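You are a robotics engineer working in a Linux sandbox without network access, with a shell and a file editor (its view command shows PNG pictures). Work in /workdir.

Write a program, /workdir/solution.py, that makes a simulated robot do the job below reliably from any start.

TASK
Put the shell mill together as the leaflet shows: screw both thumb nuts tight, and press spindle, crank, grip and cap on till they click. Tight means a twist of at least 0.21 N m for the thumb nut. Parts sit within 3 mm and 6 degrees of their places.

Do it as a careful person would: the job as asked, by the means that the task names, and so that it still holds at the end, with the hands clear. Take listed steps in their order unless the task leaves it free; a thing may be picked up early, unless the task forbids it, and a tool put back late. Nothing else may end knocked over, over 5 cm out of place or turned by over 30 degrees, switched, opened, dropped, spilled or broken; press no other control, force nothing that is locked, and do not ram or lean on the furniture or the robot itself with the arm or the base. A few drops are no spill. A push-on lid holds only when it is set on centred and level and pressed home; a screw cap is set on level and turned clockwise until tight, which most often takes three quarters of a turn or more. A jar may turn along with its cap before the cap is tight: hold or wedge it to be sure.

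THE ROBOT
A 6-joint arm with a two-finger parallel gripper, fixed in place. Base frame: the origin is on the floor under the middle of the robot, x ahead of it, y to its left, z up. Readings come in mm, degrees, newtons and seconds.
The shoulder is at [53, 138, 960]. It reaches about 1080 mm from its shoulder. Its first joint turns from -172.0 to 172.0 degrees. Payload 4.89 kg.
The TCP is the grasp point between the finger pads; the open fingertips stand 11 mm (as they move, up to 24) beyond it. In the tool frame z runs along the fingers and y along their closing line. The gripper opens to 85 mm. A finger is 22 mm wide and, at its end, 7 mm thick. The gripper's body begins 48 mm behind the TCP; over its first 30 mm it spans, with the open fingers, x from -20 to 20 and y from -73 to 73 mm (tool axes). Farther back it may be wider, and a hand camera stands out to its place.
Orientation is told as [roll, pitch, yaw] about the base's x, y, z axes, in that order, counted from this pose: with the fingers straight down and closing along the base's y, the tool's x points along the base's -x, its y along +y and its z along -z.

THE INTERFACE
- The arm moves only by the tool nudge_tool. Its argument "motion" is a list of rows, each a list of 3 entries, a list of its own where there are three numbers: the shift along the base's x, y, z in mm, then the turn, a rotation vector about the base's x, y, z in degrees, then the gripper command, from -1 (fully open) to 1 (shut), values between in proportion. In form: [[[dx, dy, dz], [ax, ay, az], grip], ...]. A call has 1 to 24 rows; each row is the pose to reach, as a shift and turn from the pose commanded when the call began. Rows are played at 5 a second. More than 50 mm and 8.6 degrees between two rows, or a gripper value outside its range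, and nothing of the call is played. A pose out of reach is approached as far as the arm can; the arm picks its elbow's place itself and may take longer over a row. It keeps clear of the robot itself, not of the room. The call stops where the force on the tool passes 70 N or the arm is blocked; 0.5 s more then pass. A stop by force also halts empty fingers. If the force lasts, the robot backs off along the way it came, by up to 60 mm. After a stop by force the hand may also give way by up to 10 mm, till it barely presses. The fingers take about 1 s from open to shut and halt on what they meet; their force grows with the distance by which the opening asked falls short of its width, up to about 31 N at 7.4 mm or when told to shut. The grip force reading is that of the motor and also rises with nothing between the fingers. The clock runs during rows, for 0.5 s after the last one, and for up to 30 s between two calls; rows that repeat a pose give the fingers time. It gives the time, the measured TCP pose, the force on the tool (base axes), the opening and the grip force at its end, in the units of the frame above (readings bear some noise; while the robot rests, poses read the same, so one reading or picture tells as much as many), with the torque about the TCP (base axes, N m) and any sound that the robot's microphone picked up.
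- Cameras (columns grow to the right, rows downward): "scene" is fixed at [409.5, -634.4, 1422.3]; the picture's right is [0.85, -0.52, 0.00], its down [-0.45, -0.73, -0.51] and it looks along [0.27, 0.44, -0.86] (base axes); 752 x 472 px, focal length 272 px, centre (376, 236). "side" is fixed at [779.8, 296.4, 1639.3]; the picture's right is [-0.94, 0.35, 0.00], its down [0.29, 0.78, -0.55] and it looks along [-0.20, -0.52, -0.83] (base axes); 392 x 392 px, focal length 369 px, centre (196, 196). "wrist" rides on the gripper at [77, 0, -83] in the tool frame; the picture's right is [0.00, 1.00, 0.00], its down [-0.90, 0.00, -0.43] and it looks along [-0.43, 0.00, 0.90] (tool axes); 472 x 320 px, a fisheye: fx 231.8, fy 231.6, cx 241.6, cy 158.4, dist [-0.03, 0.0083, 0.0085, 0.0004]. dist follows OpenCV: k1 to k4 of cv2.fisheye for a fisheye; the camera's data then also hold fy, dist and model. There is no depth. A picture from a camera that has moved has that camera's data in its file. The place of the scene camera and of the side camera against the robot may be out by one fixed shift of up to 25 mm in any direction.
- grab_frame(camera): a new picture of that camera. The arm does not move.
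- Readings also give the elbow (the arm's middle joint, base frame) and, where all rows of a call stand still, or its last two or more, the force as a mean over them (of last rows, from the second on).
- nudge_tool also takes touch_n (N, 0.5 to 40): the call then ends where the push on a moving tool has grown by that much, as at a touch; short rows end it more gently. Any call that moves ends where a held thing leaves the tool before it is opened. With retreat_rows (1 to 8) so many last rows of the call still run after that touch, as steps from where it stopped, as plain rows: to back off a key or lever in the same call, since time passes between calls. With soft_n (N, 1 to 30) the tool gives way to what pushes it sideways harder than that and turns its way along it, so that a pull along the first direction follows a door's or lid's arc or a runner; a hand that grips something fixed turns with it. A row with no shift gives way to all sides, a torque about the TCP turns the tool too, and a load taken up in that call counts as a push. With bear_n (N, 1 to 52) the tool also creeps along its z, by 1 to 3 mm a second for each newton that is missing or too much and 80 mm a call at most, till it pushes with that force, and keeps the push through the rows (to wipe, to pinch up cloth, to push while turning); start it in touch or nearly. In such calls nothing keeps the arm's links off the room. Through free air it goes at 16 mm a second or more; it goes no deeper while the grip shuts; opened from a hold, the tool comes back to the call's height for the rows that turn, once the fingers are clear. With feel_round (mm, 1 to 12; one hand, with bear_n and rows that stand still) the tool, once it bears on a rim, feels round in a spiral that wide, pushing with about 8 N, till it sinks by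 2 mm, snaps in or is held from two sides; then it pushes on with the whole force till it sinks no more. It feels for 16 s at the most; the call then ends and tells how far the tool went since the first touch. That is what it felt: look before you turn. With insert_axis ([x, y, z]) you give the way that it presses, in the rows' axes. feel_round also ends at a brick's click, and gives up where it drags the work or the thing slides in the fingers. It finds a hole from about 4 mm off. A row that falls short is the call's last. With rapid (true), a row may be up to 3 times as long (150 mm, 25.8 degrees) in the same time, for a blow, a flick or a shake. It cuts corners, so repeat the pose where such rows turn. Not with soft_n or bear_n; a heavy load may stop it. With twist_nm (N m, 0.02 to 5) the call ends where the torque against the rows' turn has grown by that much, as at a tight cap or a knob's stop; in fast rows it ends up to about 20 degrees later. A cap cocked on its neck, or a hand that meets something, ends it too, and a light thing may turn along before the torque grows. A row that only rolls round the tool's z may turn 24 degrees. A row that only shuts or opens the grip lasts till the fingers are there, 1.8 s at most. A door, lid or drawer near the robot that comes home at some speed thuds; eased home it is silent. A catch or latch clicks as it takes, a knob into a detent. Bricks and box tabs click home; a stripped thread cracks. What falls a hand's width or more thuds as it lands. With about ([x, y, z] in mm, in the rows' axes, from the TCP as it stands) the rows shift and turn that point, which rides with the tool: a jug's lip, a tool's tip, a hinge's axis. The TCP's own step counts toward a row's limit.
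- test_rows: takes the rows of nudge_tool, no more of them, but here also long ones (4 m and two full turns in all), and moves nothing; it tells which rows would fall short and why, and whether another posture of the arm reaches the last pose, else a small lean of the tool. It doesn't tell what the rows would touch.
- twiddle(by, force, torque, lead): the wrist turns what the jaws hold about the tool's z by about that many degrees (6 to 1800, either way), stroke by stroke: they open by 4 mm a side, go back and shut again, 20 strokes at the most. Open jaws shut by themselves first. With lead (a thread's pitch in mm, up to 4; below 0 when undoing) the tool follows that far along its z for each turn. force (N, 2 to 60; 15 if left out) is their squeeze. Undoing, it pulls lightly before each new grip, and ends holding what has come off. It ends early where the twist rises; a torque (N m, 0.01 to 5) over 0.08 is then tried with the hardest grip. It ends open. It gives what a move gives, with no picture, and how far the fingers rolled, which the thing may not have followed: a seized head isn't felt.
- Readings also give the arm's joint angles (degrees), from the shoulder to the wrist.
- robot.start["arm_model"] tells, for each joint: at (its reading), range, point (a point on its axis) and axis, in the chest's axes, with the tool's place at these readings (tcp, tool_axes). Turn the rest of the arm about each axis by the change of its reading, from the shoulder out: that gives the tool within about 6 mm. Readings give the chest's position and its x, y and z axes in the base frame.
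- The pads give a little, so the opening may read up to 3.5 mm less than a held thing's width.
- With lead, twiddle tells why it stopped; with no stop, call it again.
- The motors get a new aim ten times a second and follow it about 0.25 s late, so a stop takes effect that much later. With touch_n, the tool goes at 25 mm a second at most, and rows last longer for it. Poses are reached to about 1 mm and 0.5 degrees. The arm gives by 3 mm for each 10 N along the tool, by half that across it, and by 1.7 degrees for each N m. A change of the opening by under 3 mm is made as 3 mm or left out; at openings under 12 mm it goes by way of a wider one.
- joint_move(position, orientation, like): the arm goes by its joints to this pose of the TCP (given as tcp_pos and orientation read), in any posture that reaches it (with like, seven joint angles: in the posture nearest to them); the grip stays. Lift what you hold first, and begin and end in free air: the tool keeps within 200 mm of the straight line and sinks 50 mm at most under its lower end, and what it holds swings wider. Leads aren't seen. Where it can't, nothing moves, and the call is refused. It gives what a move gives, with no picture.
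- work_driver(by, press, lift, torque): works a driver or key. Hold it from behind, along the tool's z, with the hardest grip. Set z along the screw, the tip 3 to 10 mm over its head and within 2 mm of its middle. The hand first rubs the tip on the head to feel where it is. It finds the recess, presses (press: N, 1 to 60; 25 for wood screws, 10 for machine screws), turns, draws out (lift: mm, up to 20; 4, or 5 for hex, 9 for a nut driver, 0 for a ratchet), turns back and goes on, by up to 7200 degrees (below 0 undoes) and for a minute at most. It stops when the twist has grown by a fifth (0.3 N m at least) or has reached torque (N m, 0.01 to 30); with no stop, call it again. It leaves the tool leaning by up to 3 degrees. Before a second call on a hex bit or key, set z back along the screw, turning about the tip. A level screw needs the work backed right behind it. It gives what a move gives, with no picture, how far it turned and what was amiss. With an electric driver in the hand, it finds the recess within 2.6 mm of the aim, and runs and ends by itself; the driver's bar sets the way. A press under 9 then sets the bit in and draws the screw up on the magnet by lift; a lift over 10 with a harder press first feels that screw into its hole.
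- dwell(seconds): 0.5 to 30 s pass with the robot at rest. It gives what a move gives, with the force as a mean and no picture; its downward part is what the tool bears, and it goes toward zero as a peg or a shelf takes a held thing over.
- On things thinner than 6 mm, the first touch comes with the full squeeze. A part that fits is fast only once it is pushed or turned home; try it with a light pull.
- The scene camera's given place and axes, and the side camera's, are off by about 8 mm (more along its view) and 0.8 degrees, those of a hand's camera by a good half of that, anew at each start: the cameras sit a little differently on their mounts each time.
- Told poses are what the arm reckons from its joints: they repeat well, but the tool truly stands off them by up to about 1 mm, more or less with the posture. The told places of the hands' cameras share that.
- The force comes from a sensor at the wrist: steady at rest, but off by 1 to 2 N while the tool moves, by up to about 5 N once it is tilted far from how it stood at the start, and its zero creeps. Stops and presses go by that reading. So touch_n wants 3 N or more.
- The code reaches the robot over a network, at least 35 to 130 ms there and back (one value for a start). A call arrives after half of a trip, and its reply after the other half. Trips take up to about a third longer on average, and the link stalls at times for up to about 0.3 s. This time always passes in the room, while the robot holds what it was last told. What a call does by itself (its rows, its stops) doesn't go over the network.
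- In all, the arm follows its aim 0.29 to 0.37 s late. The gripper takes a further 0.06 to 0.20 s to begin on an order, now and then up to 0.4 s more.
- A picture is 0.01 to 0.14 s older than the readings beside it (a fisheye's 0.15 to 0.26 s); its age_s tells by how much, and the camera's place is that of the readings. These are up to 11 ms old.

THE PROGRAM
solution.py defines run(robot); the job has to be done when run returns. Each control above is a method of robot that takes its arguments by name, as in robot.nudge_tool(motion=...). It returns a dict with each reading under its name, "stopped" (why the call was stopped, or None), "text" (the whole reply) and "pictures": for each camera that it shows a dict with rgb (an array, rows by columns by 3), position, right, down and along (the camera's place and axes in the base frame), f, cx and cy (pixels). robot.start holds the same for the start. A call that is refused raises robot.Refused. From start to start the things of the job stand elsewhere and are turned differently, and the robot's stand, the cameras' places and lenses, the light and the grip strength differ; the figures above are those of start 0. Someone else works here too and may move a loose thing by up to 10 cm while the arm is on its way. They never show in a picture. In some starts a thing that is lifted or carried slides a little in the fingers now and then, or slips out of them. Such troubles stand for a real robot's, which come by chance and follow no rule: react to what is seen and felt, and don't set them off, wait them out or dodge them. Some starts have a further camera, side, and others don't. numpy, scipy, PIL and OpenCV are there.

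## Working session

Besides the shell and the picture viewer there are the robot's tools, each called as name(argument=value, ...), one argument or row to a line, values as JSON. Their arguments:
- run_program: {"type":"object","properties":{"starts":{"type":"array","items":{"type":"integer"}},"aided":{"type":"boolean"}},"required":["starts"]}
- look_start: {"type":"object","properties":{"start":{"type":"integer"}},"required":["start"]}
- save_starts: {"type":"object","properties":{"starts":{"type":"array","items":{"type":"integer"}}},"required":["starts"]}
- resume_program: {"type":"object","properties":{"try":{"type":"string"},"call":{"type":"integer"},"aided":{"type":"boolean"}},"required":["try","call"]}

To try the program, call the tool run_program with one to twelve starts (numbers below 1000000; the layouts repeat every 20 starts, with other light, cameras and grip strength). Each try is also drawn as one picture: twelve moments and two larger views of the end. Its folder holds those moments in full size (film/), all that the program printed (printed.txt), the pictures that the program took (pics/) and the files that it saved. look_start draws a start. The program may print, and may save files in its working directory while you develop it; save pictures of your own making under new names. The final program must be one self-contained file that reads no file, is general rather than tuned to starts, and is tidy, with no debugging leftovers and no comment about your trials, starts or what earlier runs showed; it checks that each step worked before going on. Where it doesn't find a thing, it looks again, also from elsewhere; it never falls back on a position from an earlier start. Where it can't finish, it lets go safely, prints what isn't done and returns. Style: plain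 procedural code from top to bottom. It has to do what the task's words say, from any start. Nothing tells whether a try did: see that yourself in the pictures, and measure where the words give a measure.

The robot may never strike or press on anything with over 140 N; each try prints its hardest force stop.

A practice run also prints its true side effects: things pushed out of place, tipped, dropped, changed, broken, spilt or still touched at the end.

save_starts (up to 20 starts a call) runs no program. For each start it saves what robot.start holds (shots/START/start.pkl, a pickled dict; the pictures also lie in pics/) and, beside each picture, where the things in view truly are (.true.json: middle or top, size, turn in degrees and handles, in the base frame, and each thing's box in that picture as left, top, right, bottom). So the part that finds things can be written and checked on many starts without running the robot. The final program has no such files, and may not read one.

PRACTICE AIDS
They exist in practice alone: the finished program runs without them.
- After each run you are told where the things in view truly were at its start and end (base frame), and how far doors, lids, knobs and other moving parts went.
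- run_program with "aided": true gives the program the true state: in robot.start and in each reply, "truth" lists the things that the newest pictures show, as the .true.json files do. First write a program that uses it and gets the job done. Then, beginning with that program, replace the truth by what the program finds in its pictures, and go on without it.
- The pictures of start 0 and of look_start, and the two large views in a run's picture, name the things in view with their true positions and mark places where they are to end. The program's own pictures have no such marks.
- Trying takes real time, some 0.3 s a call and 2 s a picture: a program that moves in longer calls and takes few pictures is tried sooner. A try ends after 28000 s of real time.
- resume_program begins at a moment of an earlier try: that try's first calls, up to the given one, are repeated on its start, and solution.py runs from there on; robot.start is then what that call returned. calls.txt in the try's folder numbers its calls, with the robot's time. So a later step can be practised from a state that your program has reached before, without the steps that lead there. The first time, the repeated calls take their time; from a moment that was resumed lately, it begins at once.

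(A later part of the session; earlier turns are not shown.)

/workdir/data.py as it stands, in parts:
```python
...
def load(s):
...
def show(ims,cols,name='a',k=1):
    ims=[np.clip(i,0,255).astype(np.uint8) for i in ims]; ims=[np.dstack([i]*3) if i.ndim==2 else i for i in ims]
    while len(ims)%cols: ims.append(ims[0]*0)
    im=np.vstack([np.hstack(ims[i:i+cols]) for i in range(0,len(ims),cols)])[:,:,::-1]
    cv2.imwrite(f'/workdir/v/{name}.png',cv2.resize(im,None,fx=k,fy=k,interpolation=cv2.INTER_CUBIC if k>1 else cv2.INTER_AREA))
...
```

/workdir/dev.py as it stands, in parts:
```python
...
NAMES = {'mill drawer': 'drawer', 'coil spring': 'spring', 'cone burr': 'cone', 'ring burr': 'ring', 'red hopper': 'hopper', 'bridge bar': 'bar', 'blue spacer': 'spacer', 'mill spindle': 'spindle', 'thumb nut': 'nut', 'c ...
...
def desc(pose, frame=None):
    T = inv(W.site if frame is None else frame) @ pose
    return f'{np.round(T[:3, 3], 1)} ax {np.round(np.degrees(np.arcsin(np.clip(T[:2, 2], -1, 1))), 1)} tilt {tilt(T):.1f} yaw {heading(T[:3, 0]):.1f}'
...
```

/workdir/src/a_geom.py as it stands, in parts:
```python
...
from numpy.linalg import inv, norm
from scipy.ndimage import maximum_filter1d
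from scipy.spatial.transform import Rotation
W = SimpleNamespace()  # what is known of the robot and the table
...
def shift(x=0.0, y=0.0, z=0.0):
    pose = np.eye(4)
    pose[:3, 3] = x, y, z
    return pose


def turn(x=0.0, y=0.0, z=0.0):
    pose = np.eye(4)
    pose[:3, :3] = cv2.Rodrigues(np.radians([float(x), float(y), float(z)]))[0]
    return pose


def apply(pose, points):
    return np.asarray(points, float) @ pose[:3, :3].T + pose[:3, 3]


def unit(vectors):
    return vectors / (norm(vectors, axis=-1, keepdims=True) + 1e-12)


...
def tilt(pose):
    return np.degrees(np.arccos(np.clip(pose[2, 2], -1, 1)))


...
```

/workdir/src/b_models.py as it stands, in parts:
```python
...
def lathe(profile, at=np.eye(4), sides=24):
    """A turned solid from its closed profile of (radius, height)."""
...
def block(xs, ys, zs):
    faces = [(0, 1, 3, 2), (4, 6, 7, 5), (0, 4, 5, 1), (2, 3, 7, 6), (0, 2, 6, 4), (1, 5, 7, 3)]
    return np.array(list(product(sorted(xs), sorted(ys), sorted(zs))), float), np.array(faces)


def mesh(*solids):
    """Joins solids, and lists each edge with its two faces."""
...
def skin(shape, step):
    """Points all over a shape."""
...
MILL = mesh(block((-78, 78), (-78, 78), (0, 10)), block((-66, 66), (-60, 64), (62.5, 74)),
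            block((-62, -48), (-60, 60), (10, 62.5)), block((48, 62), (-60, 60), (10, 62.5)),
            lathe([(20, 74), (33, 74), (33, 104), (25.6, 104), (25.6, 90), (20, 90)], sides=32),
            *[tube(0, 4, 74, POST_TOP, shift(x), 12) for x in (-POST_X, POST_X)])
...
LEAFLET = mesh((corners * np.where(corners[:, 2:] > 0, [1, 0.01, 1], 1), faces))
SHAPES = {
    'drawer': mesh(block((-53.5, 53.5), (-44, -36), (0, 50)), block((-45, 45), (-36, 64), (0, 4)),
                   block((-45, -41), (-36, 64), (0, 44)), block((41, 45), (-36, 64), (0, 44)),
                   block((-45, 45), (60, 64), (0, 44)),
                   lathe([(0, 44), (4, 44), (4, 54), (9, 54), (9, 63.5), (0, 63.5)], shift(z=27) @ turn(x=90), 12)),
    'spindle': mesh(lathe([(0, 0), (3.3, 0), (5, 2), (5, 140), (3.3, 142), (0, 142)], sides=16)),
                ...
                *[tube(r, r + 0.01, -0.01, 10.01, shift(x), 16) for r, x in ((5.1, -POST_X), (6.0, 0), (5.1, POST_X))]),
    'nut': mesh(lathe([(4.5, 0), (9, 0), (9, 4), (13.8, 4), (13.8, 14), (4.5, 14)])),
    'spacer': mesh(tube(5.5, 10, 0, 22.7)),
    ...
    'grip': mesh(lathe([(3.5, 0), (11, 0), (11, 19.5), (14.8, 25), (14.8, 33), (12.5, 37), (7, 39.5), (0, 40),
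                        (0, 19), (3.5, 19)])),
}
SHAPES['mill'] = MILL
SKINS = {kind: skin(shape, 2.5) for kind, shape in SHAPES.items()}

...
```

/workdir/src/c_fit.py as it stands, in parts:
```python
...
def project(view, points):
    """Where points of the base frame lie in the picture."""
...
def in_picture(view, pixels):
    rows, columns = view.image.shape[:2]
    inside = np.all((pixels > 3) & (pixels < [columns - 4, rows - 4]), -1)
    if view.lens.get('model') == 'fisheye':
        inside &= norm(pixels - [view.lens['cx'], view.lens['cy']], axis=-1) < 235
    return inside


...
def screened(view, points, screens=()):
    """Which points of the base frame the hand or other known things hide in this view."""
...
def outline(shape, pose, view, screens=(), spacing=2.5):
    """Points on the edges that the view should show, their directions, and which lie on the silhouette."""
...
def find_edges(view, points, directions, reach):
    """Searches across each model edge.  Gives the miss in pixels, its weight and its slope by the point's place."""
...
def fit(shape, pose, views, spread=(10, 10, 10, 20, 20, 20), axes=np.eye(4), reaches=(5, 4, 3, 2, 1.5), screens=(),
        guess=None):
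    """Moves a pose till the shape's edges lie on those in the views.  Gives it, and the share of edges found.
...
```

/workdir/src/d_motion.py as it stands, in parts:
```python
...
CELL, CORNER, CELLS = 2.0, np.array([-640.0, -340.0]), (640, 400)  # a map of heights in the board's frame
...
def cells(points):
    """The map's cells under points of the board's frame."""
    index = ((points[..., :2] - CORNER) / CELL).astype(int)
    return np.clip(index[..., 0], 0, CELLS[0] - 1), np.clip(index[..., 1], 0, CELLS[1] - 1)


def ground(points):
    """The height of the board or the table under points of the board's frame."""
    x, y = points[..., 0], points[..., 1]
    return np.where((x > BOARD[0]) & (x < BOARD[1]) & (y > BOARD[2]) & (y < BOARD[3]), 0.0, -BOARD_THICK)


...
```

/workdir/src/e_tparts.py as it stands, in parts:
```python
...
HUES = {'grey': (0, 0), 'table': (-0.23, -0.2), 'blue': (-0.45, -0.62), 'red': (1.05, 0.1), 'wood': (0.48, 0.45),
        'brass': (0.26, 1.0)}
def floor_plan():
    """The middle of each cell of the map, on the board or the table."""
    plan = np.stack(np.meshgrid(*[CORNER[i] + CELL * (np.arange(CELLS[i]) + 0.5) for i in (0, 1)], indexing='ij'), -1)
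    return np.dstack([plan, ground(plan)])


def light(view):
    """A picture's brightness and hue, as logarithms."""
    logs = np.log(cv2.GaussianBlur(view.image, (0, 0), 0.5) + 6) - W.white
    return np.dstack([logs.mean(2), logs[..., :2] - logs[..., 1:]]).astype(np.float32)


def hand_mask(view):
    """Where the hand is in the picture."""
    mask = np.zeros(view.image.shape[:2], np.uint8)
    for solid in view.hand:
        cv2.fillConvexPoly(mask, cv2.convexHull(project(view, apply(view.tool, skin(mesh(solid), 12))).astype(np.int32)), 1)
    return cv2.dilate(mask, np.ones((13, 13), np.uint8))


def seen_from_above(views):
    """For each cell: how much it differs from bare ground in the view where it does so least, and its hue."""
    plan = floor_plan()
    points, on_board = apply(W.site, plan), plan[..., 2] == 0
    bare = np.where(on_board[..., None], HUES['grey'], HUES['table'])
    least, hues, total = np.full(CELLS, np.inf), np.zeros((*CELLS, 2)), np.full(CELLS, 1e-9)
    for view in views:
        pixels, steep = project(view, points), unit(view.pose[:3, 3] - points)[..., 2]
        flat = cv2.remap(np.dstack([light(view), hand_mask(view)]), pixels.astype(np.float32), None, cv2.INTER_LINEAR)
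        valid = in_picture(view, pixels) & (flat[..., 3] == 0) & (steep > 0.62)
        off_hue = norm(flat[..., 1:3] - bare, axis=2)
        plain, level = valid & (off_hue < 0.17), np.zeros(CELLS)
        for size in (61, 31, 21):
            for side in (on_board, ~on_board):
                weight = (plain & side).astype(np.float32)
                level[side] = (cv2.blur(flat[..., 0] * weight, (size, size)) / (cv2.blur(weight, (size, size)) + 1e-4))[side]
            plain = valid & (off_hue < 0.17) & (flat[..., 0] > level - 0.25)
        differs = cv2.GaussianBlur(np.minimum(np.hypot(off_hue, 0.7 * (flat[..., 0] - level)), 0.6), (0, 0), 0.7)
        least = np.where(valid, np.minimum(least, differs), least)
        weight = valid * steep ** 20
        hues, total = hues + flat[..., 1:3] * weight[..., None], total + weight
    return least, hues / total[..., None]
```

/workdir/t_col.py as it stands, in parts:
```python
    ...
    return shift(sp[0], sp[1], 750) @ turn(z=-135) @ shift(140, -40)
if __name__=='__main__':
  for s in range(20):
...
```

View /workdir/v/a.png

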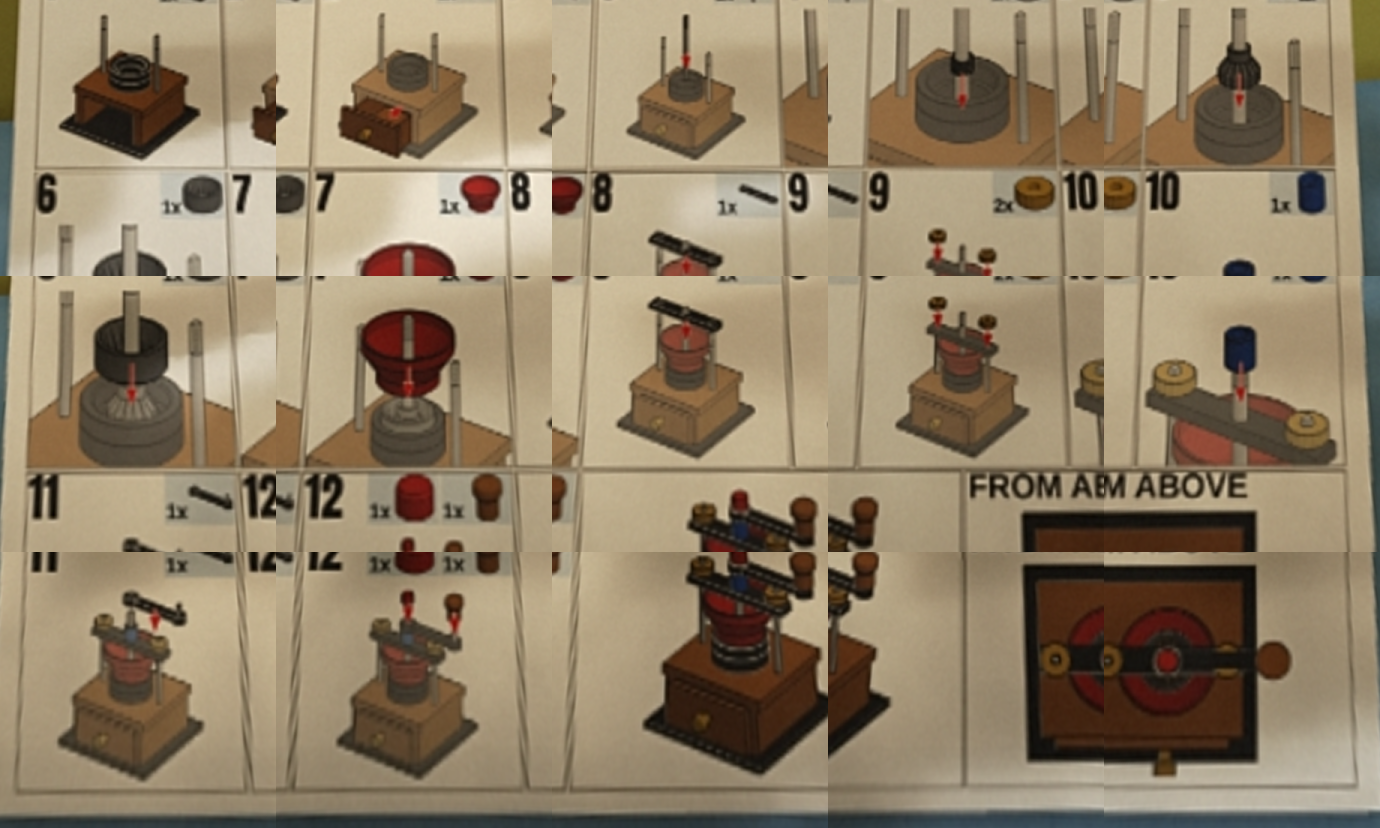

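```bash
cd /workdir
python3 - <<'E'
s=open('src/e_tparts.py').read()
a=s.index('def seen_from_above')
s=s[:a]+'''def seen_from_above(views):
    """For each cell: how much it differs from bare ground in the view where it does so least, how much it does so as
    a small spot, and its hue."""
    plan = floor_plan()
    points, on_board = apply(W.site, plan), plan[..., 2] == 0
    bare = np.where(on_board[..., None], HUES['grey'], HUES['table'])
    least, spots, hues, total = np.full(CELLS, np.inf), np.zeros(CELLS), np.zeros((*CELLS, 2)), np.full(CELLS, 1e-9)
    for view in views:
        pixels, steep = project(view, points), unit(view.pose[:3, 3] - points)[..., 2]
        flat = cv2.remap(np.dstack([light(view), hand_mask(view)]), pixels.astype(np.float32), None, cv2.INTER_LINEAR)
        valid = in_picture(view, pixels) & (flat[..., 3] == 0) & (steep > 0.62)
        off_hue = norm(flat[..., 1:3] - bare, axis=2)
        plain, level = valid & (off_hue < 0.17), np.zeros(CELLS)
        for size in (61, 31, 21):
            for side in (on_board, ~on_board):
                weight = (plain & side).astype(np.float32)
                level[side] = (cv2.blur(flat[..., 0] * weight, (size, size)) / (cv2.blur(weight, (size, size)) + 1e-4))[side]
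            plain = valid & (off_hue < 0.17) & (flat[..., 0] > level - 0.25)
        differs = cv2.GaussianBlur(np.minimum(np.hypot(off_hue, 0.7 * (flat[..., 0] - level)), 0.6), (0, 0), 0.7)
        least = np.where(valid, np.minimum(least, differs), least)
        around = [median_filter(flat[..., 0], size) for size in ((25, 1), (1, 25))]
        weight = valid * steep ** 20
        spots += weight * np.minimum(np.abs(flat[..., 0] - around).min(0), 0.4)
        hues, total = hues + flat[..., 1:3] * weight[..., None], total + weight
    return least, spots / total, hues / total[..., None]
'''
open('src/e_tparts.py','w').write(s)
s=open('src/a_geom.py').read().replace('import maximum_filter1d','import maximum_filter1d, median_filter')
open('src/a_geom.py','w').write(s)
E
cat > t_top.py <<'E'
from data import *
ims=[]
for s in map(int,sys.argv[1:]):
    d=load(s); t0=time.time(); least,spots,hues=seen_from_above(d.survey[:7]); print(time.time()-t0)
    im=np.dstack([spots*1200]*3).astype(np.float32)
    c=cells(apply(inv(W.site),[t['centre'] for t in d.things if t['name']=='coil spring'][0])); cv2.circle(im,(int(c[1]),int(c[0])),12,(255,0,0))
    ims.append(im.transpose(1,0,2)[::-1][140:-40,90:-90])
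show(ims,3,k=1)
E
python3 t_top.py 7 1 9 14 16 12 13 5 3
```

```text
1.5042023658752441
1.77170991897583
1.752605676651001
1.2878787517547607
1.3546521663665771
1.3478326797485352
1.3165183067321777
1.4317200183868408
1.7538783550262451
```

View /workdir/v/a.png

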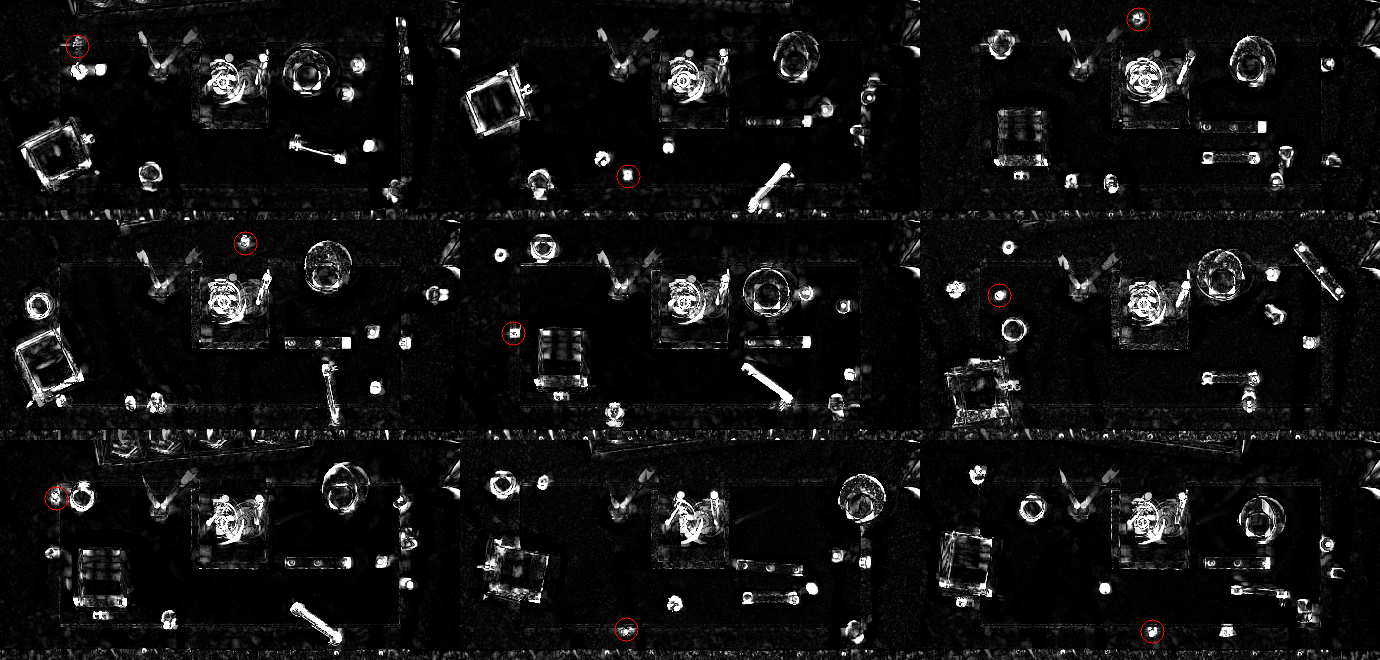

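```bash
cd /workdir; python3 - <<'E'
s=open('src/e_tparts.py').read()
a=s.index('def seen_from_above')
s=s[:a]+'''def seen_from_above(views):
    """For each cell: how surely all views show something other than bare ground there (0 to 1), and its hue."""
    plan = floor_plan()
    points, on_board = apply(W.site, plan), plan[..., 2] == 0
    bare = np.where(on_board[..., None], HUES['grey'], HUES['table'])
    filled, hues, total = np.ones(CELLS, np.float32), np.zeros((*CELLS, 2)), np.full(CELLS, 1e-9)
    for view in views:
        pixels, steep = project(view, points), unit(view.pose[:3, 3] - points)[..., 2]
        flat = cv2.remap(np.dstack([light(view), hand_mask(view)]), pixels.astype(np.float32), None, cv2.INTER_LINEAR)
        valid = in_picture(view, pixels) & (flat[..., 3] == 0) & (steep > 0.62)
        off_hue = norm(flat[..., 1:3] - bare, axis=2)
        plain, level = valid & (off_hue < 0.17), np.zeros(CELLS)
        for size in (61, 31, 21):
            for side in (on_board, ~on_board):
                weight = (plain & side).astype(np.float32)
                level[side] = (cv2.blur(flat[..., 0] * weight, (size, size)) / (cv2.blur(weight, (size, size)) + 1e-4))[side]
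            plain = valid & (off_hue < 0.17) & (flat[..., 0] > level - 0.25)
        patches = cv2.morphologyEx(np.hypot(off_hue, 0.7 * (flat[..., 0] - level)), cv2.MORPH_OPEN, np.ones((4, 4)))
        spots = np.abs(flat[..., 0] - [median_filter(flat[..., 0], size) for size in ((25, 1), (1, 25))]).min(0)
        shown = np.maximum(patches / 0.3 - 0.4, cv2.GaussianBlur(np.minimum(spots, 0.3), (0, 0), 1.0) / 0.15 - 0.15)
        filled[valid] = np.clip(shown, 0, filled)[valid]
        weight = valid * steep ** 20
        hues, total = hues + flat[..., 1:3] * weight[..., None], total + weight
    return filled, hues / total[..., None]
'''
open('src/e_tparts.py','w').write(s)
E
cat > t_top.py <<'E'
from data import *
ims=[]
for s in map(int,sys.argv[1:]):
    d=load(s); t0=time.time(); least,hues=seen_from_above(d.survey[:7])
    cols=np.array([(255,255,255),(120,220,220),(40,80,255),(255,0,0),(220,120,40),(255,255,0)])
    lab=norm(hues[...,None,:]-np.array(list(HUES.values())),axis=-1).argmin(-1)
    im=np.ascontiguousarray(cols[lab]*least[...,None]).astype(np.float32)
    c=cells(apply(inv(W.site),[t['centre'] for t in d.things if t['name']=='coil spring'][0])); cv2.circle(im,(int(c[1]),int(c[0])),12,(255,0,0))
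    ims.append(im.transpose(1,0,2)[::-1][140:-40,90:-90])
show(ims,3,k=1)
E
python3 t_top.py 7 1 9 14 16 12 13 5 3
```

```text
(no output)
```

View /workdir/v/a.png

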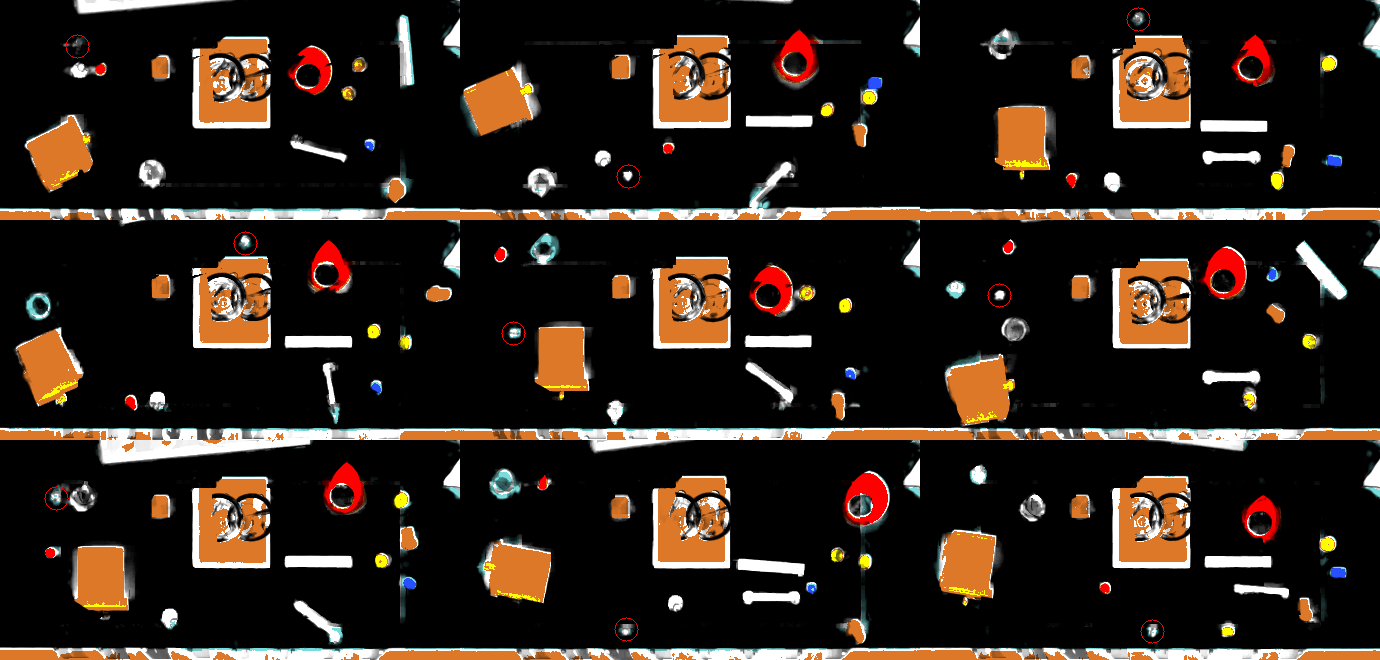

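```bash
cd /workdir; cat > src/e_uparts.py <<'E'


# How each kind looks from above: its hue, length and width.  The easiest to tell come first.
LOOKS = {'drawer': ('wood', 102, 100), 'hopper': ('red', 76, 76), 'bar': ('grey', 132, 23), 'crank': ('grey', 115, 16),
         'holder': ('wood', 38, 38), 'grip': ('wood', 31, 31), 'nut': ('brass', 27, 27), 'spacer': ('blue', 21, 21),
         'cap': ('red', 20, 20), 'ring': ('grey', 49, 49), 'cone': ('grey', 30, 30), 'spring': ('grey', 16, 16),
         'spindle': ('grey', 142, 11)}


def candidates(kind, filled, hues, free):
    """The likeliest spots (x, y, heading) for a kind of part in a map from above."""
    hue, length, width = LOOKS[kind]
    off_hue = np.min([norm(hues - HUES[name], axis=2) for name in ([hue, 'table'] if hue == 'grey' else [hue])], 0)
    alike = (filled * free * np.exp(-0.5 * (off_hue / 0.3) ** 4)).astype(np.float32)
    x, y = CELL * (np.mgrid[:91, :91] - 45)
    headings, scores = [0] if length == width else range(0, 180, 8), []
    for angle in np.radians(headings):
        along, across = x * np.cos(angle) + y * np.sin(angle), y * np.cos(angle) - x * np.sin(angle)
        gap = np.hypot(x, y) - width / 2 if length == width else np.maximum(abs(along) - length / 2, abs(across) - width / 2)
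        inner, outer = gap < 0, (gap > 2) & (gap < 8)
        scores.append(cv2.filter2D(alike, -1, inner / inner.sum() - outer / outer.sum()))
    best, found = np.max(scores, 0), []
    for _ in range(4):
        i, j = np.unravel_index(best.argmax(), CELLS)
        if best[i, j] > 0.07:
            found.append((*(CORNER + CELL * (np.array([i, j]) + 0.5)), headings[np.argmax([s[i, j] for s in scores])], best[i, j]))
        cv2.circle(best, (int(j), int(i)), int(max(length / 2, 16) / CELL), 0, -1)
    return found


def ground_gap(kind, pose):
    points = apply(inv(W.site) @ pose, SKINS[kind])
    return (points[:, 2] - ground(points)).min()


def lies(kind, middle, yaw):
    """The ways in which a part may lie on the ground with its middle over a point of the board's frame."""
    if kind in ('drawer', 'holder'):
        turns = [turn(z=yaw + angle) for angle in (range(0, 360, 90) if kind == 'drawer' else (0, 30, 60))]
    elif kind == 'bar':
        turns = [turn(z=yaw) @ turn(x=roll) for roll in (0, 40, -40, 90)]
    elif kind == 'crank':
        turns = [turn(z=yaw + angle) @ turn(x=roll) for angle in (0, 180) for roll in (0, 90, -90, 125, -125, 170)]
    elif kind == 'spindle':
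        turns = [turn(z=yaw) @ turn(y=90)]
    else:
        slopes = {'hopper': (0, 60, 180), 'grip': (0, 55, 80, 180), 'spring': (0, 45, 90), 'spacer': (0, 45, 90),
                  'cap': (0, 45, 90, 180)}.get(kind, (0, 30, 55, 90, 180))
        turns = [turn(z=angle) @ turn(y=slope) for slope in slopes for angle in range(0, 360, 36 if slope % 180 else 360)]
    poses = [W.site @ shift(*middle[:2]) @ way @ shift(*-SHAPES[kind].middle) for way in turns]
    return [shift(z=-ground_gap(kind, pose)) @ pose for pose in poses]


def merit(kind, pose, views, screens):
    """How well a part lying so explains the views: the edges found, less those missing, in pixels per view."""
    total = 0.0
    for view in views:
        points, directions, outer = outline(SHAPES[kind], pose, view, screens, 1.5)
        if len(points) > 3:
            miss, weight, _ = find_edges(view, points, directions, 1.5)
            found = np.sqrt(weight) * np.exp(-0.5 * (miss / 0.6) ** 2)
            total += np.sum(np.where(outer, found - 0.35, 0.6 * (found - 0.3))) * 1.5
    return total / len(views) * (1 if total < 0 else 1 / (1 + (ground_gap(kind, pose) / 6) ** 2))


def locate(kind, starts, views, screens):
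    """The best fit of a part from several first guesses, and the share of its edges that were found."""
    shape, spread = SHAPES[kind], (6, 6, 3, 20, 20, 20)
    for reaches, count in (((6, 4, 3), 5), ((3, 2.5, 2, 1.5, 1.5), 1)):
        fits = [fit(shape, pose, views, spread, reaches=reaches, screens=screens) for pose in starts]
        fits.sort(key=lambda one: -merit(kind, one[0], views, screens))
        starts = [pose for pose, _ in fits[:count]]
    return fits[0]


def shadow(part, views):
    """The cells of the map that a known part covers, or hides from the steepest of the views."""
    points, covered = apply(inv(W.site) @ part.pose, SKINS[part.kind]), np.zeros(CELLS, np.uint8)
    eye = apply(inv(W.site), nearest_views(views, apply(part.pose, SHAPES[part.kind].middle), 1)[0].pose[:3, 3])
    cast = eye + (points - eye) * ((eye[2] - ground(points)) / np.maximum(eye[2] - points[:, 2], 30))[:, None]
    for spots in (points, cast):
        covered[cells(spots)] = 1
    return cv2.dilate(covered, np.ones((5, 5), np.uint8)) > 0


def nearest_views(views, point, count):
    def slant(view):
        unseen = not in_picture(view, project(view, point)) or screened(view, point[None])[0]
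        return unseen - unit(view.pose[:3, 3] - point)[2]
    return sorted(views, key=slant)[:count]


def find_parts(kinds, views):
    """Finds parts of these kinds in views from above and adds them to the known ones."""
    filled, hues = seen_from_above(views)
    count, patches, stats, _ = cv2.connectedComponentsWithStats((filled > 0.5).astype(np.uint8))
    free = (W.fixed <= 0) & ~np.isin(patches, np.flatnonzero(stats[:, 4] * CELL ** 2 > 60000)[1:])
    for part in W.parts:
        free &= ~shadow(part, views)
    for kind in sorted(kinds, key=list(LOOKS).index):
        found = []
        for x, y, yaw, score in candidates(kind, filled, hues, free):
            spot = np.array([x, y, ground(np.array([x, y]))])
            near = nearest_views(views, apply(W.site, spot), 3)
            eye = apply(inv(W.site), near[0].pose[:3, 3])
            spot[1] += (eye[1] - y) * SHAPES[kind].size[2] / 3 / eye[2]
            pose, share = locate(kind, lies(kind, spot, yaw), near, [])
            found.append((share * np.sqrt(score), pose, share, score))
            if len(found) == 1: first = found[0]
            if share > 0.6 and score > 0.35: break
        if found:
            _, pose, share, score = max(found, key=lambda one: one[0])
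            W.parts.append(SimpleNamespace(kind=kind, name=None, pose=pose, dbg=(round(share, 2), round(float(score), 2), len(found))))
            free &= ~shadow(W.parts[-1], views)
E
python3 - <<'E'
s=open('/workdir/src/b_models.py').read()
s=s.replace("SHAPES['mill'] = MILL\n","").replace("                        (0, 19), (3.5, 19)])),\n","                        (0, 19), (3.5, 19)])),\n    'holder': mesh(block((-18, 18), (-18, 18), (0, 28))),  # the block in which the spindle stands\n    'mill': MILL,\n")
s=s.replace("lathe([(4.5, 0), (9, 0), (9, 4),","lathe([(4.5, 0), (6.5, 0), (6.5, 4),")
open('/workdir/src/b_models.py','w').write(s)
E
cat > t_find.py <<'E'
from data import *
def err(p,things):
    ts=[t for t in things if NAMES[t['name']]==p.kind]
    if not ts: return f'{p.kind}{apply(inv(W.site),p.pose[:3,3]).round()}', False
    m=apply(p.pose,SHAPES[p.kind].middle); t=min(ts,key=lambda t:norm(m-t['centre'])); e=norm(m-t['centre']); a=tilt(p.pose)
    da=min(abs(a-t['tilt']),abs(180-a-t['tilt'])) if p.kind in('spring','spacer','bar') else abs(a-t['tilt'])
    return f"{p.kind} e{e:.1f} tilt {a:.0f}/{t['tilt']:.0f}", e>3.5 or da>8
if __name__=='__main__':
  out={}
  for s in map(int,sys.argv[2:]):
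    d=load(s); t0=time.time(); W.fixed=ground(floor_plan()).astype(np.float32)
    P=apply(inv(W.site)@d.leaf,skin(LEAFLET,3)); np.maximum.at(W.fixed,cells(P),P[:,2]+10); W.fixed=cv2.dilate(W.fixed,np.ones((3,3),np.uint8))
    W.parts=[SimpleNamespace(kind='mill',name='mill',pose=W.mill)]
    k=int(sys.argv[1]); find_parts([k for k in LOOKS if k!='spindle']+['nut'],d.survey[7*k:7*k+7])
    r=[(err(p,d.things),p.dbg) for p in W.parts[1:]]
    print(s,len(r),f'{time.time()-t0:.0f}s',' | '.join(f'{e[0]} {g}' for e,g in r if e[1] or g[2]>1 or (e[0].startswith('holder') and abs(apply(inv(W.site),[p for p in W.parts if p.kind=='holder'][0].pose[:3,3])-[-140,40,0]).max()>3)).replace('np.float64',''),flush=True)
    pickle.dump(W.parts,open(f'v/parts{s}.pkl','wb'))
E
export OMP_NUM_THREADS=1 OPENBLAS_NUM_THREADS=1; (python3 t_find.py 0 0 1 2 3 4 > /tmp/a.txt 2>&1 & python3 t_find.py 0 5 6 7 8 9 > /tmp/b.txt 2>&1; wait); cat /tmp/a.txt /tmp/b.txt
```

```text
0 13 10s hopper e0.5 tilt 1/0 ((0.78), 0.18, 2) | crank e14.6 tilt 27/90 ((0.58), 0.76, 4) | holder[274. -69.  -2.] ((0.48), 0.64, 4) | grip e427.9 tilt 79/81 ((0.51), 0.29, 4)
1 13 9s hopper e1.6 tilt 1/0 ((0.72), 0.19, 3) | crank e530.2 tilt 150/95 ((0.43), 0.3, 4) | holder[-140.   33.   -0.] ((0.58), 0.27, 4) | spring e3.8 tilt 84/0 ((0.75), 0.93, 1)
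2 13 12s drawer e15.1 tilt 1/0 ((0.57), 0.71, 4) | hopper e2.1 tilt 0/0 ((0.81), 0.17, 2) | crank e15.7 tilt 25/90 ((0.6), 0.75, 4) | holder[ 303. -179.   -4.] ((0.51), 0.68, 4) | grip e487.7 tilt 78/80 ((0.5), 0.39, 4) | nut e472.7 tilt 15/0 ((0.52), 0.07, 2) | ring e112.0 tilt 66/0 ((0.7), 0.43, 1) | cone e126.7 tilt 31/0 ((0.47), 0.6, 4)
3 13 10s drawer e13.1 tilt 6/7 ((0.46), 0.7, 4) | hopper e1.0 tilt 0/0 ((0.79), 0.16, 3) | crank e18.2 tilt 104/90 ((0.65), 0.76, 1) | holder[ 313. -161.   -7.] ((0.47), 0.57, 4) | grip e485.8 tilt 62/81 ((0.45), 0.24, 4) | ring e1.6 tilt 2/0 ((0.86), 0.49, 2) | spring e2.8 tilt 26/0 ((0.77), 0.61, 1)
4 13 12s drawer e14.5 tilt 4/6 ((0.49), 0.69, 4) | hopper e6.7 tilt 13/0 ((0.42), 0.14, 1) | holder[ 321. -185.    9.] ((0.4), 0.5, 4) | grip e509.1 tilt 84/73 ((0.56), 0.31, 3) | nut e1.4 tilt 9/0 ((0.78), 0.61, 1) | ring e1.0 tilt 2/0 ((0.83), 0.4, 2)
5 13 9s drawer e15.8 tilt 4/9 ((0.42), 0.63, 4) | holder[-140.   40.    1.] ((0.88), 0.47, 2) | spring e1.9 tilt 66/0 ((0.8), 0.53, 1)
6 13 11s drawer e20.0 tilt 3/0 ((0.47), 0.71, 4) | hopper e1.8 tilt 0/0 ((0.73), 0.25, 3) | crank e13.2 tilt 20/108 ((0.57), 0.74, 4) | holder[321.  75.   7.] ((0.45), 0.57, 4) | grip e622.4 tilt 56/80 ((0.43), 0.26, 4) | spring e238.2 tilt 84/0 ((0.61), 0.95, 1)
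7 12 12s hopper e1.3 tilt 1/0 ((0.72), 0.13, 2) | holder[ 331. -198.   -4.] ((0.39), 0.78, 4) | grip e207.5 tilt 5/57 ((0.48), 0.17, 4) | spring e361.8 tilt 121/0 ((0.58), 0.5, 4)
8 13 14s hopper e1.1 tilt 0/0 ((0.85), 0.22, 2) | crank e362.0 tilt 153/93 ((0.34), 0.21, 4) | holder[302.  37.   3.] ((0.49), 0.7, 4) | grip e444.7 tilt 85/80 ((0.56), 0.33, 4)
9 13 13s drawer e14.9 tilt 1/0 ((0.57), 0.81, 4) | hopper e1.1 tilt 1/0 ((0.75), 0.18, 3) | holder[-140.   40.   -1.] ((0.87), 0.31, 4) | ring e1.7 tilt 3/0 ((0.78), 0.25, 4) | spring e2.1 tilt 12/0 ((0.69), 0.43, 1)
```

```bash
cd /workdir; python3 - <<'E'
s=open('/workdir/src/e_uparts.py').read()
s=s.replace("shift(*middle[:2]) @ way @ shift(*-SHAPES[kind].middle)","shift(*middle[:2]) @ way @ shift(*-SKINS[kind].mean(0))")
s=s.replace("""            if len(found) == 1: first = found[0]
""","""            if W.verbose: print('   ', kind, np.round([x, y, yaw]), spot.round(), desc(pose), round(share, 2), round(float(score), 2), round(merit(kind, pose, near, [])))
""")
open('/workdir/src/e_uparts.py','w').write(s)
s=open('/workdir/t_find.py').read().replace("out={}","import os; W.verbose=os.environ.get('V')")
open('/workdir/t_find.py','w').write(s)
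E
export OMP_NUM_THREADS=1 OPENBLAS_NUM_THREADS=1; (V=1 python3 t_find.py 0 2 > /tmp/a.txt 2>&1 & V=1 python3 t_find.py 0 7 > /tmp/b.txt 2>&1; wait); cat /tmp/a.txt /tmp/b.txt | sed 's/  */ /g'
```

```text
 drawer [-301. -35. 0.] [-301. -36. 0.] [-306.5 -31. 0. ] ax [-0.6 1.4] tilt 1.5 yaw 179.3 0.56 0.71 92
 drawer [-303. -85. 0.] [-303. -83. 0.] [-304.7 -85.2 -5.5] ax [ 0.2 -5.9] tilt 5.9 yaw 2.6 0.29 0.38 -44
 drawer [-299. 15. 0.] [-299. 11. 0.] [-306.4 20.3 -0.4] ax [-0.5 1.6] tilt 1.7 yaw 179.7 0.35 0.31 -4
 drawer [-347. -55. 8.] [-347. -55. -10.] [-360. -46.8 2.8] ax [ 4.6 -6.2] tilt 7.7 yaw -87.9 0.2 0.13 -45
 hopper [187. 83. 0.] [187. 76. 0.] [177.9 74.7 0.5] ax [0.2 0.2] tilt 0.3 yaw -5.8 0.82 0.17 179
 hopper [225. 79. 0.] [225. 72. 0.] [210.9 52.6 19.4] ax [23.1 50. ] tilt 59.3 yaw 79.5 0.28 0.1 -23
 bar [341. -43. 80.] [341. -43. -10.] [336.7 -45.4 0.5] ax [-1.1 -0.2] tilt 1.1 yaw 83.0 0.84 0.83 183
 crank [ 157. -159. 32.] [ 157. -156. 0.] [ 110.9 -181.9 12.4] ax [ 35.1 -54.8] tilt 91.9 yaw 35.1 0.75 0.75 123
 holder [ 305. -181. 0.] [ 305. -177. 0.] [ 302.7 -178.9 -3.7] ax [ 1.3 10.3] tilt 10.4 yaw 53.1 0.51 0.68 5
 holder [-141. 31. 0.] [-141. 28. 0.] [-140.3 33.1 -0.2] ax [ 0.5 -0.4] tilt 0.6 yaw 0.3 0.6 0.27 29
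 holder [ 291. -193. 0.] [ 291. -189. -10.] [ 282.3 -198.6 2.6] ax [15.5 7.7] tilt 17.4 yaw -7.6 0.39 0.26 2
 holder [ 307. -163. 0.] [ 307. -160. 0.] [ 303. -168.5 5.7] ax [ 4.3 19.7] tilt 20.2 yaw 25.1 0.41 0.22 5
 grip [-141. 31. 0.] [-141. 27. 0.] [-127. 31. 7.8] ax [-34.5 -4.9] tilt 34.9 yaw 133.9 0.53 0.39 12
 grip [-157. 29. 0.] [-157. 25. 0.] [-146.2 32.3 -0.6] ax [-23.9 -4.3] tilt 24.3 yaw -8.1 0.48 0.21 3
 grip [173. -11. 0.] [173. -13. 0.] [168.5 -14.9 38.1] ax [1.6 4.1] tilt 175.6 yaw -169.4 0.59 0.11 24
 grip [-125. 63. 0.] [-125. 58. 0.] [-131.4 37.7 17.5] ax [ 2.1 66.5] tilt 66.7 yaw 92.2 0.5 0.11 4
 nut [341. 65. 0.] [341. 63. -10.] [337.7 57.5 0.6] ax [1. 6.6] tilt 6.7 yaw 7.5 0.86 0.53 44
 nut [-309. -115. 0.] [-309. -114. 0.] [-315.3 -109. 17.1] ax [82. -7.9] tilt 88.5 yaw 57.3 0.56 0.08 8
 nut [-295. -107. 0.] [-295. -106. 0.] [-294.8 -97.6 16.7] ax [ -1.7 -80.5] tilt 99.3 yaw 93.0 0.56 0.08 12
 spacer [225. -23. 0.] [225. -24. 0.] [223.1 -24.7 0.3] ax [-0.2 0.5] tilt 0.5 yaw -6.3 0.88 0.65 45
 cap [-393. 71. 0.] [-393. 69. -10.] [-392.3 68. -8.8] ax [-1.1 0.2] tilt 1.1 yaw 11.4 0.93 0.88 25
 ring [-187. -171. 0.] [-187. -168. 0.] [-186.4 -156.6 21.1] ax [ 0. -65.8] tilt 65.8 yaw -45.0 0.69 0.43 53
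 cone [ -61. -203. 0.] [ -61. -198. -10.] [ -70.2 -193.4 -4.2] ax [ 23.7 -19.2] tilt 31.3 yaw -5.3 0.45 0.6 1
 cone [-273. 127. 0.] [-273. 121. -10.] [-253.2 127.1 -0.4] ax [-70.1 -14.5] tilt 76.7 yaw -170.1 0.47 0.51 3
 cone [175. -9. 0.] [175. -10. 0.] [171. -12.5 2.2] ax [-2. 11.4] tilt 11.6 yaw 114.1 0.47 0.49 10
 cone [ -85. -171. 0.] [ -85. -167. 0.] [ -80.3 -173.6 5.5] ax [-7.6 14.9] tilt 16.8 yaw -5.7 0.46 0.24 9
 spring [-273. 129. 0.] [-273. 127. -10.] [-277.3 125.9 -9.7] ax [ 6.4 -4.1] tilt 7.6 yaw 3.1 0.79 0.66 26
2 13 13s drawer e18.8 tilt 1/0 ((0.56), 0.71, 4) | hopper e2.1 tilt 0/0 ((0.82), 0.17, 2) | holder[ 303. -179. -4.] ((0.51), 0.68, 4) | grip e484.7 tilt 35/80 ((0.53), 0.39, 4) | nut e471.2 tilt 99/0 ((0.56), 0.08, 2) | ring e112.6 tilt 66/0 ((0.69), 0.43, 1) | cone e127.9 tilt 31/0 ((0.45), 0.6, 4)
 drawer [-339. -129. 24.] [-339. -125. 0.] [-328.8 -119.9 -1.1] ax [-8.6 1.8] tilt 8.7 yaw 115.4 0.53 0.68 50
 drawer [-297. -101. 128.] [-297. -98. 0.] [-299.3 -96. -0.5] ax [-2.1 4.3] tilt 4.8 yaw -143.8 0.18 0.28 -83
 drawer [-383. -155. 120.] [-383. -149. -10.] [-388.9 -149. -5.3] ax [-2.5 4.5] tilt 5.1 yaw -64.2 0.31 0.25 -22
 drawer [-347. -79. 0.] [-347. -77. -10.] [-347.7 -69.6 -1.8] ax [-1.9 -4.8] tilt 5.2 yaw 179.8 0.18 0.18 -71
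 hopper [151. 19. 0.] [151. 16. 0.] [154.7 25.4 -0.6] ax [0.4 0.4] tilt 0.6 yaw -1.4 0.73 0.13 171
 hopper [189. 9. 0.] [189. 6. 0.] [166.7 12.6 23.1] ax [64.9 -3.9] tilt 65.3 yaw -41.3 0.27 0.09 -30
 bar [351. 77. 96.] [351. 76. -10.] [344.4 71.9 -1.6] ax [40.6 3.5] tilt 40.8 yaw 95.5 0.61 0.8 72
 crank [ 177. -121. 168.] [ 177. -119. 0.] [ 217.3 -140.2 11.8] ax [14.7 75.2] tilt 88.3 yaw 165.3 0.75 0.69 105
 holder [ 331. -201. 0.] [ 331. -196. -10.] [ 330.9 -198. -3.8] ax [ 2.7 -6. ] tilt 6.6 yaw -0.5 0.39 0.78 4
 holder [ 333. -219. 0.] [ 333. -214. -10.] [ 332.5 -197.6 -6.6] ax [ -5.1 -27.9] tilt 28.4 yaw 9.4 0.41 0.21 1
 holder [ 333. -183. 0.] [ 333. -179. 0.] [ 331.8 -178.4 -6.2] ax [1. 7.8] tilt 7.9 yaw 54.5 0.34 0.19 -2
 holder [-131. 59. 0.] [-131. 56. 0.] [-131.5 63.8 -7.3] ax [-11.4 -4.2] tilt 12.2 yaw -4.1 0.41 0.14 1
 grip [-133. 59. 0.] [-133. 54. 0.] [-153.4 54.5 8.8] ax [79.1 -8.2] tilt 82.8 yaw -58.7 0.39 0.21 1
 grip [237. -7. 0.] [237. -9. 0.] [231.2 -11.4 2.8] ax [5.5 0.6] tilt 5.5 yaw -1.0 0.46 0.17 5
 grip [257. 51. 0.] [257. 47. 0.] [254.2 44.7 37.8] ax [4.1 4.5] tilt 173.9 yaw 161.7 0.45 0.15 8
 grip [-143. 29. 0.] [-143. 26. 0.] [-153.9 31.6 4.1] ax [36.6 -2.4] tilt 36.7 yaw 8.2 0.48 0.15 7
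 nut [257. 49. 0.] [257. 48. 0.] [255.4 45.2 -0.8] ax [3. 6.4] tilt 7.1 yaw -19.8 0.81 0.12 41
 spacer [ 279. -113. 0.] [ 279. -111. 0.] [ 277.6 -109.9 0.2] ax [ 0.2 -0.3] tilt 0.4 yaw 6.7 0.86 0.65 47
 cap [-259. 41. 0.] [-259. 39. 0.] [-259.4 39.1 0.4] ax [0.7 0.4] tilt 0.8 yaw -71.6 0.88 0.87 36
 ring [-157. -165. 0.] [-157. -162. 0.] [-160.4 -165.1 0.3] ax [ 0.8 -1.5] tilt 1.7 yaw -0.2 0.67 0.66 71
 cone [-301. 39. 0.] [-301. 36. 0.] [-302.4 37.2 0.6] ax [-0. -0.7] tilt 0.7 yaw -148.6 0.84 0.77 41
 spring [-161. -169. 0.] [-161. -167. 0.] [-162.6 -166.4 5.1] ax [ -0.6 -64.3] tilt 64.3 yaw -64.2 0.46 0.53 3
 spring [-157. -245. 0.] [-157. -242. -10.] [-157.7 -247.8 -2.1] ax [-0.3 59.1] tilt 120.9 yaw -75.3 0.58 0.5 5
 spring [639. -85. 0.] [639. -84. -10.] [637.6 -80.3 -4.4] ax [ 12.4 -42.2] tilt 44.9 yaw -72.0 0.01 0.38 -6
 spring [639. -15. 0.] [639. -15. -10.] [636.9 -16.9 -3.9] ax [36.4 22.2] tilt 44.7 yaw 36.0 0.05 0.38 -4
7 12 11s drawer e4.9 tilt 9/0 ((0.53), 0.68, 4) | hopper e1.3 tilt 1/0 ((0.73), 0.13, 2) | holder[ 331. -198. -4.] ((0.39), 0.78, 4) | grip e207.7 tilt 5/57 ((0.46), 0.17, 4) | spring e361.8 tilt 121/0 ((0.58), 0.5, 4)
```

```bash
cd /workdir; cat > t_hue.py <<'E'
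from data import *
R={}
for s in range(20):
    d=load(s); filled,hues=seen_from_above(d.survey[:7]); plan=floor_plan()[...,:2]
    for k,c in [(NAMES[t['name']],apply(inv(W.site),t['centre'])) for t in d.things]:
        if k=='spindle': k='holder'
        r={'drawer':40,'hopper':40,'ring':24,'holder':16,'bar':12,'crank':12}.get(k,12)
        m=(norm(plan-c[:2],axis=2)<r)&(filled>.5)
        if m.sum()<3: R.setdefault(k,[]).append((0,0,0,0)); continue
        h=hues[m]; a=np.degrees(np.arctan2(h[:,1],h[:,0])); R.setdefault(k,[]).append((np.median(a),np.median(norm(h,axis=1)),*np.median(h,0)))
for k,v in R.items():
    v=np.array(v); print(k,'angle',np.percentile(v[:,0],[0,15,50,85,100]).round(),'sat',np.percentile(v[:,1],[0,15,50,85,100]).round(2))
E
python3 t_hue.py
```

```text
drawer angle [32. 36. 38. 41. 43.] sat [0.44 0.48 0.52 0.58 0.63]
spring angle [-134. -123.  -25.   56.   62.] sat [0.   0.04 0.06 0.11 0.14]
cone angle [-137. -106.   24.   49.   71.] sat [0.03 0.04 0.06 0.08 0.12]
ring angle [-141. -136.   33.   55.   69.] sat [0.04 0.06 0.1  0.23 0.3 ]
hopper angle [ 5.  6.  7.  9. 11.] sat [0.79 0.99 1.11 1.32 1.48]
bar angle [-72. -53. -19.  17.  41.] sat [0.04 0.05 0.06 0.08 0.1 ]
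spacer angle [-131. -129. -120. -117. -114.] sat [0.46 0.57 0.68 0.86 0.92]
holder angle [54. 55. 56. 59. 64.] sat [0.42 0.44 0.46 0.48 0.51]
nut angle [65. 73. 75. 79. 82.] sat [0.27 0.64 1.03 1.24 1.31]
crank angle [-105.  -82.  -58.    8.   55.] sat [0.02 0.05 0.06 0.09 0.12]
grip angle [46. 48. 49. 52. 56.] sat [0.6  0.63 0.7  0.76 0.79]
cap angle [-5. -1.  1.  6. 10.] sat [0.8  0.87 0.93 0.99 1.03]
```

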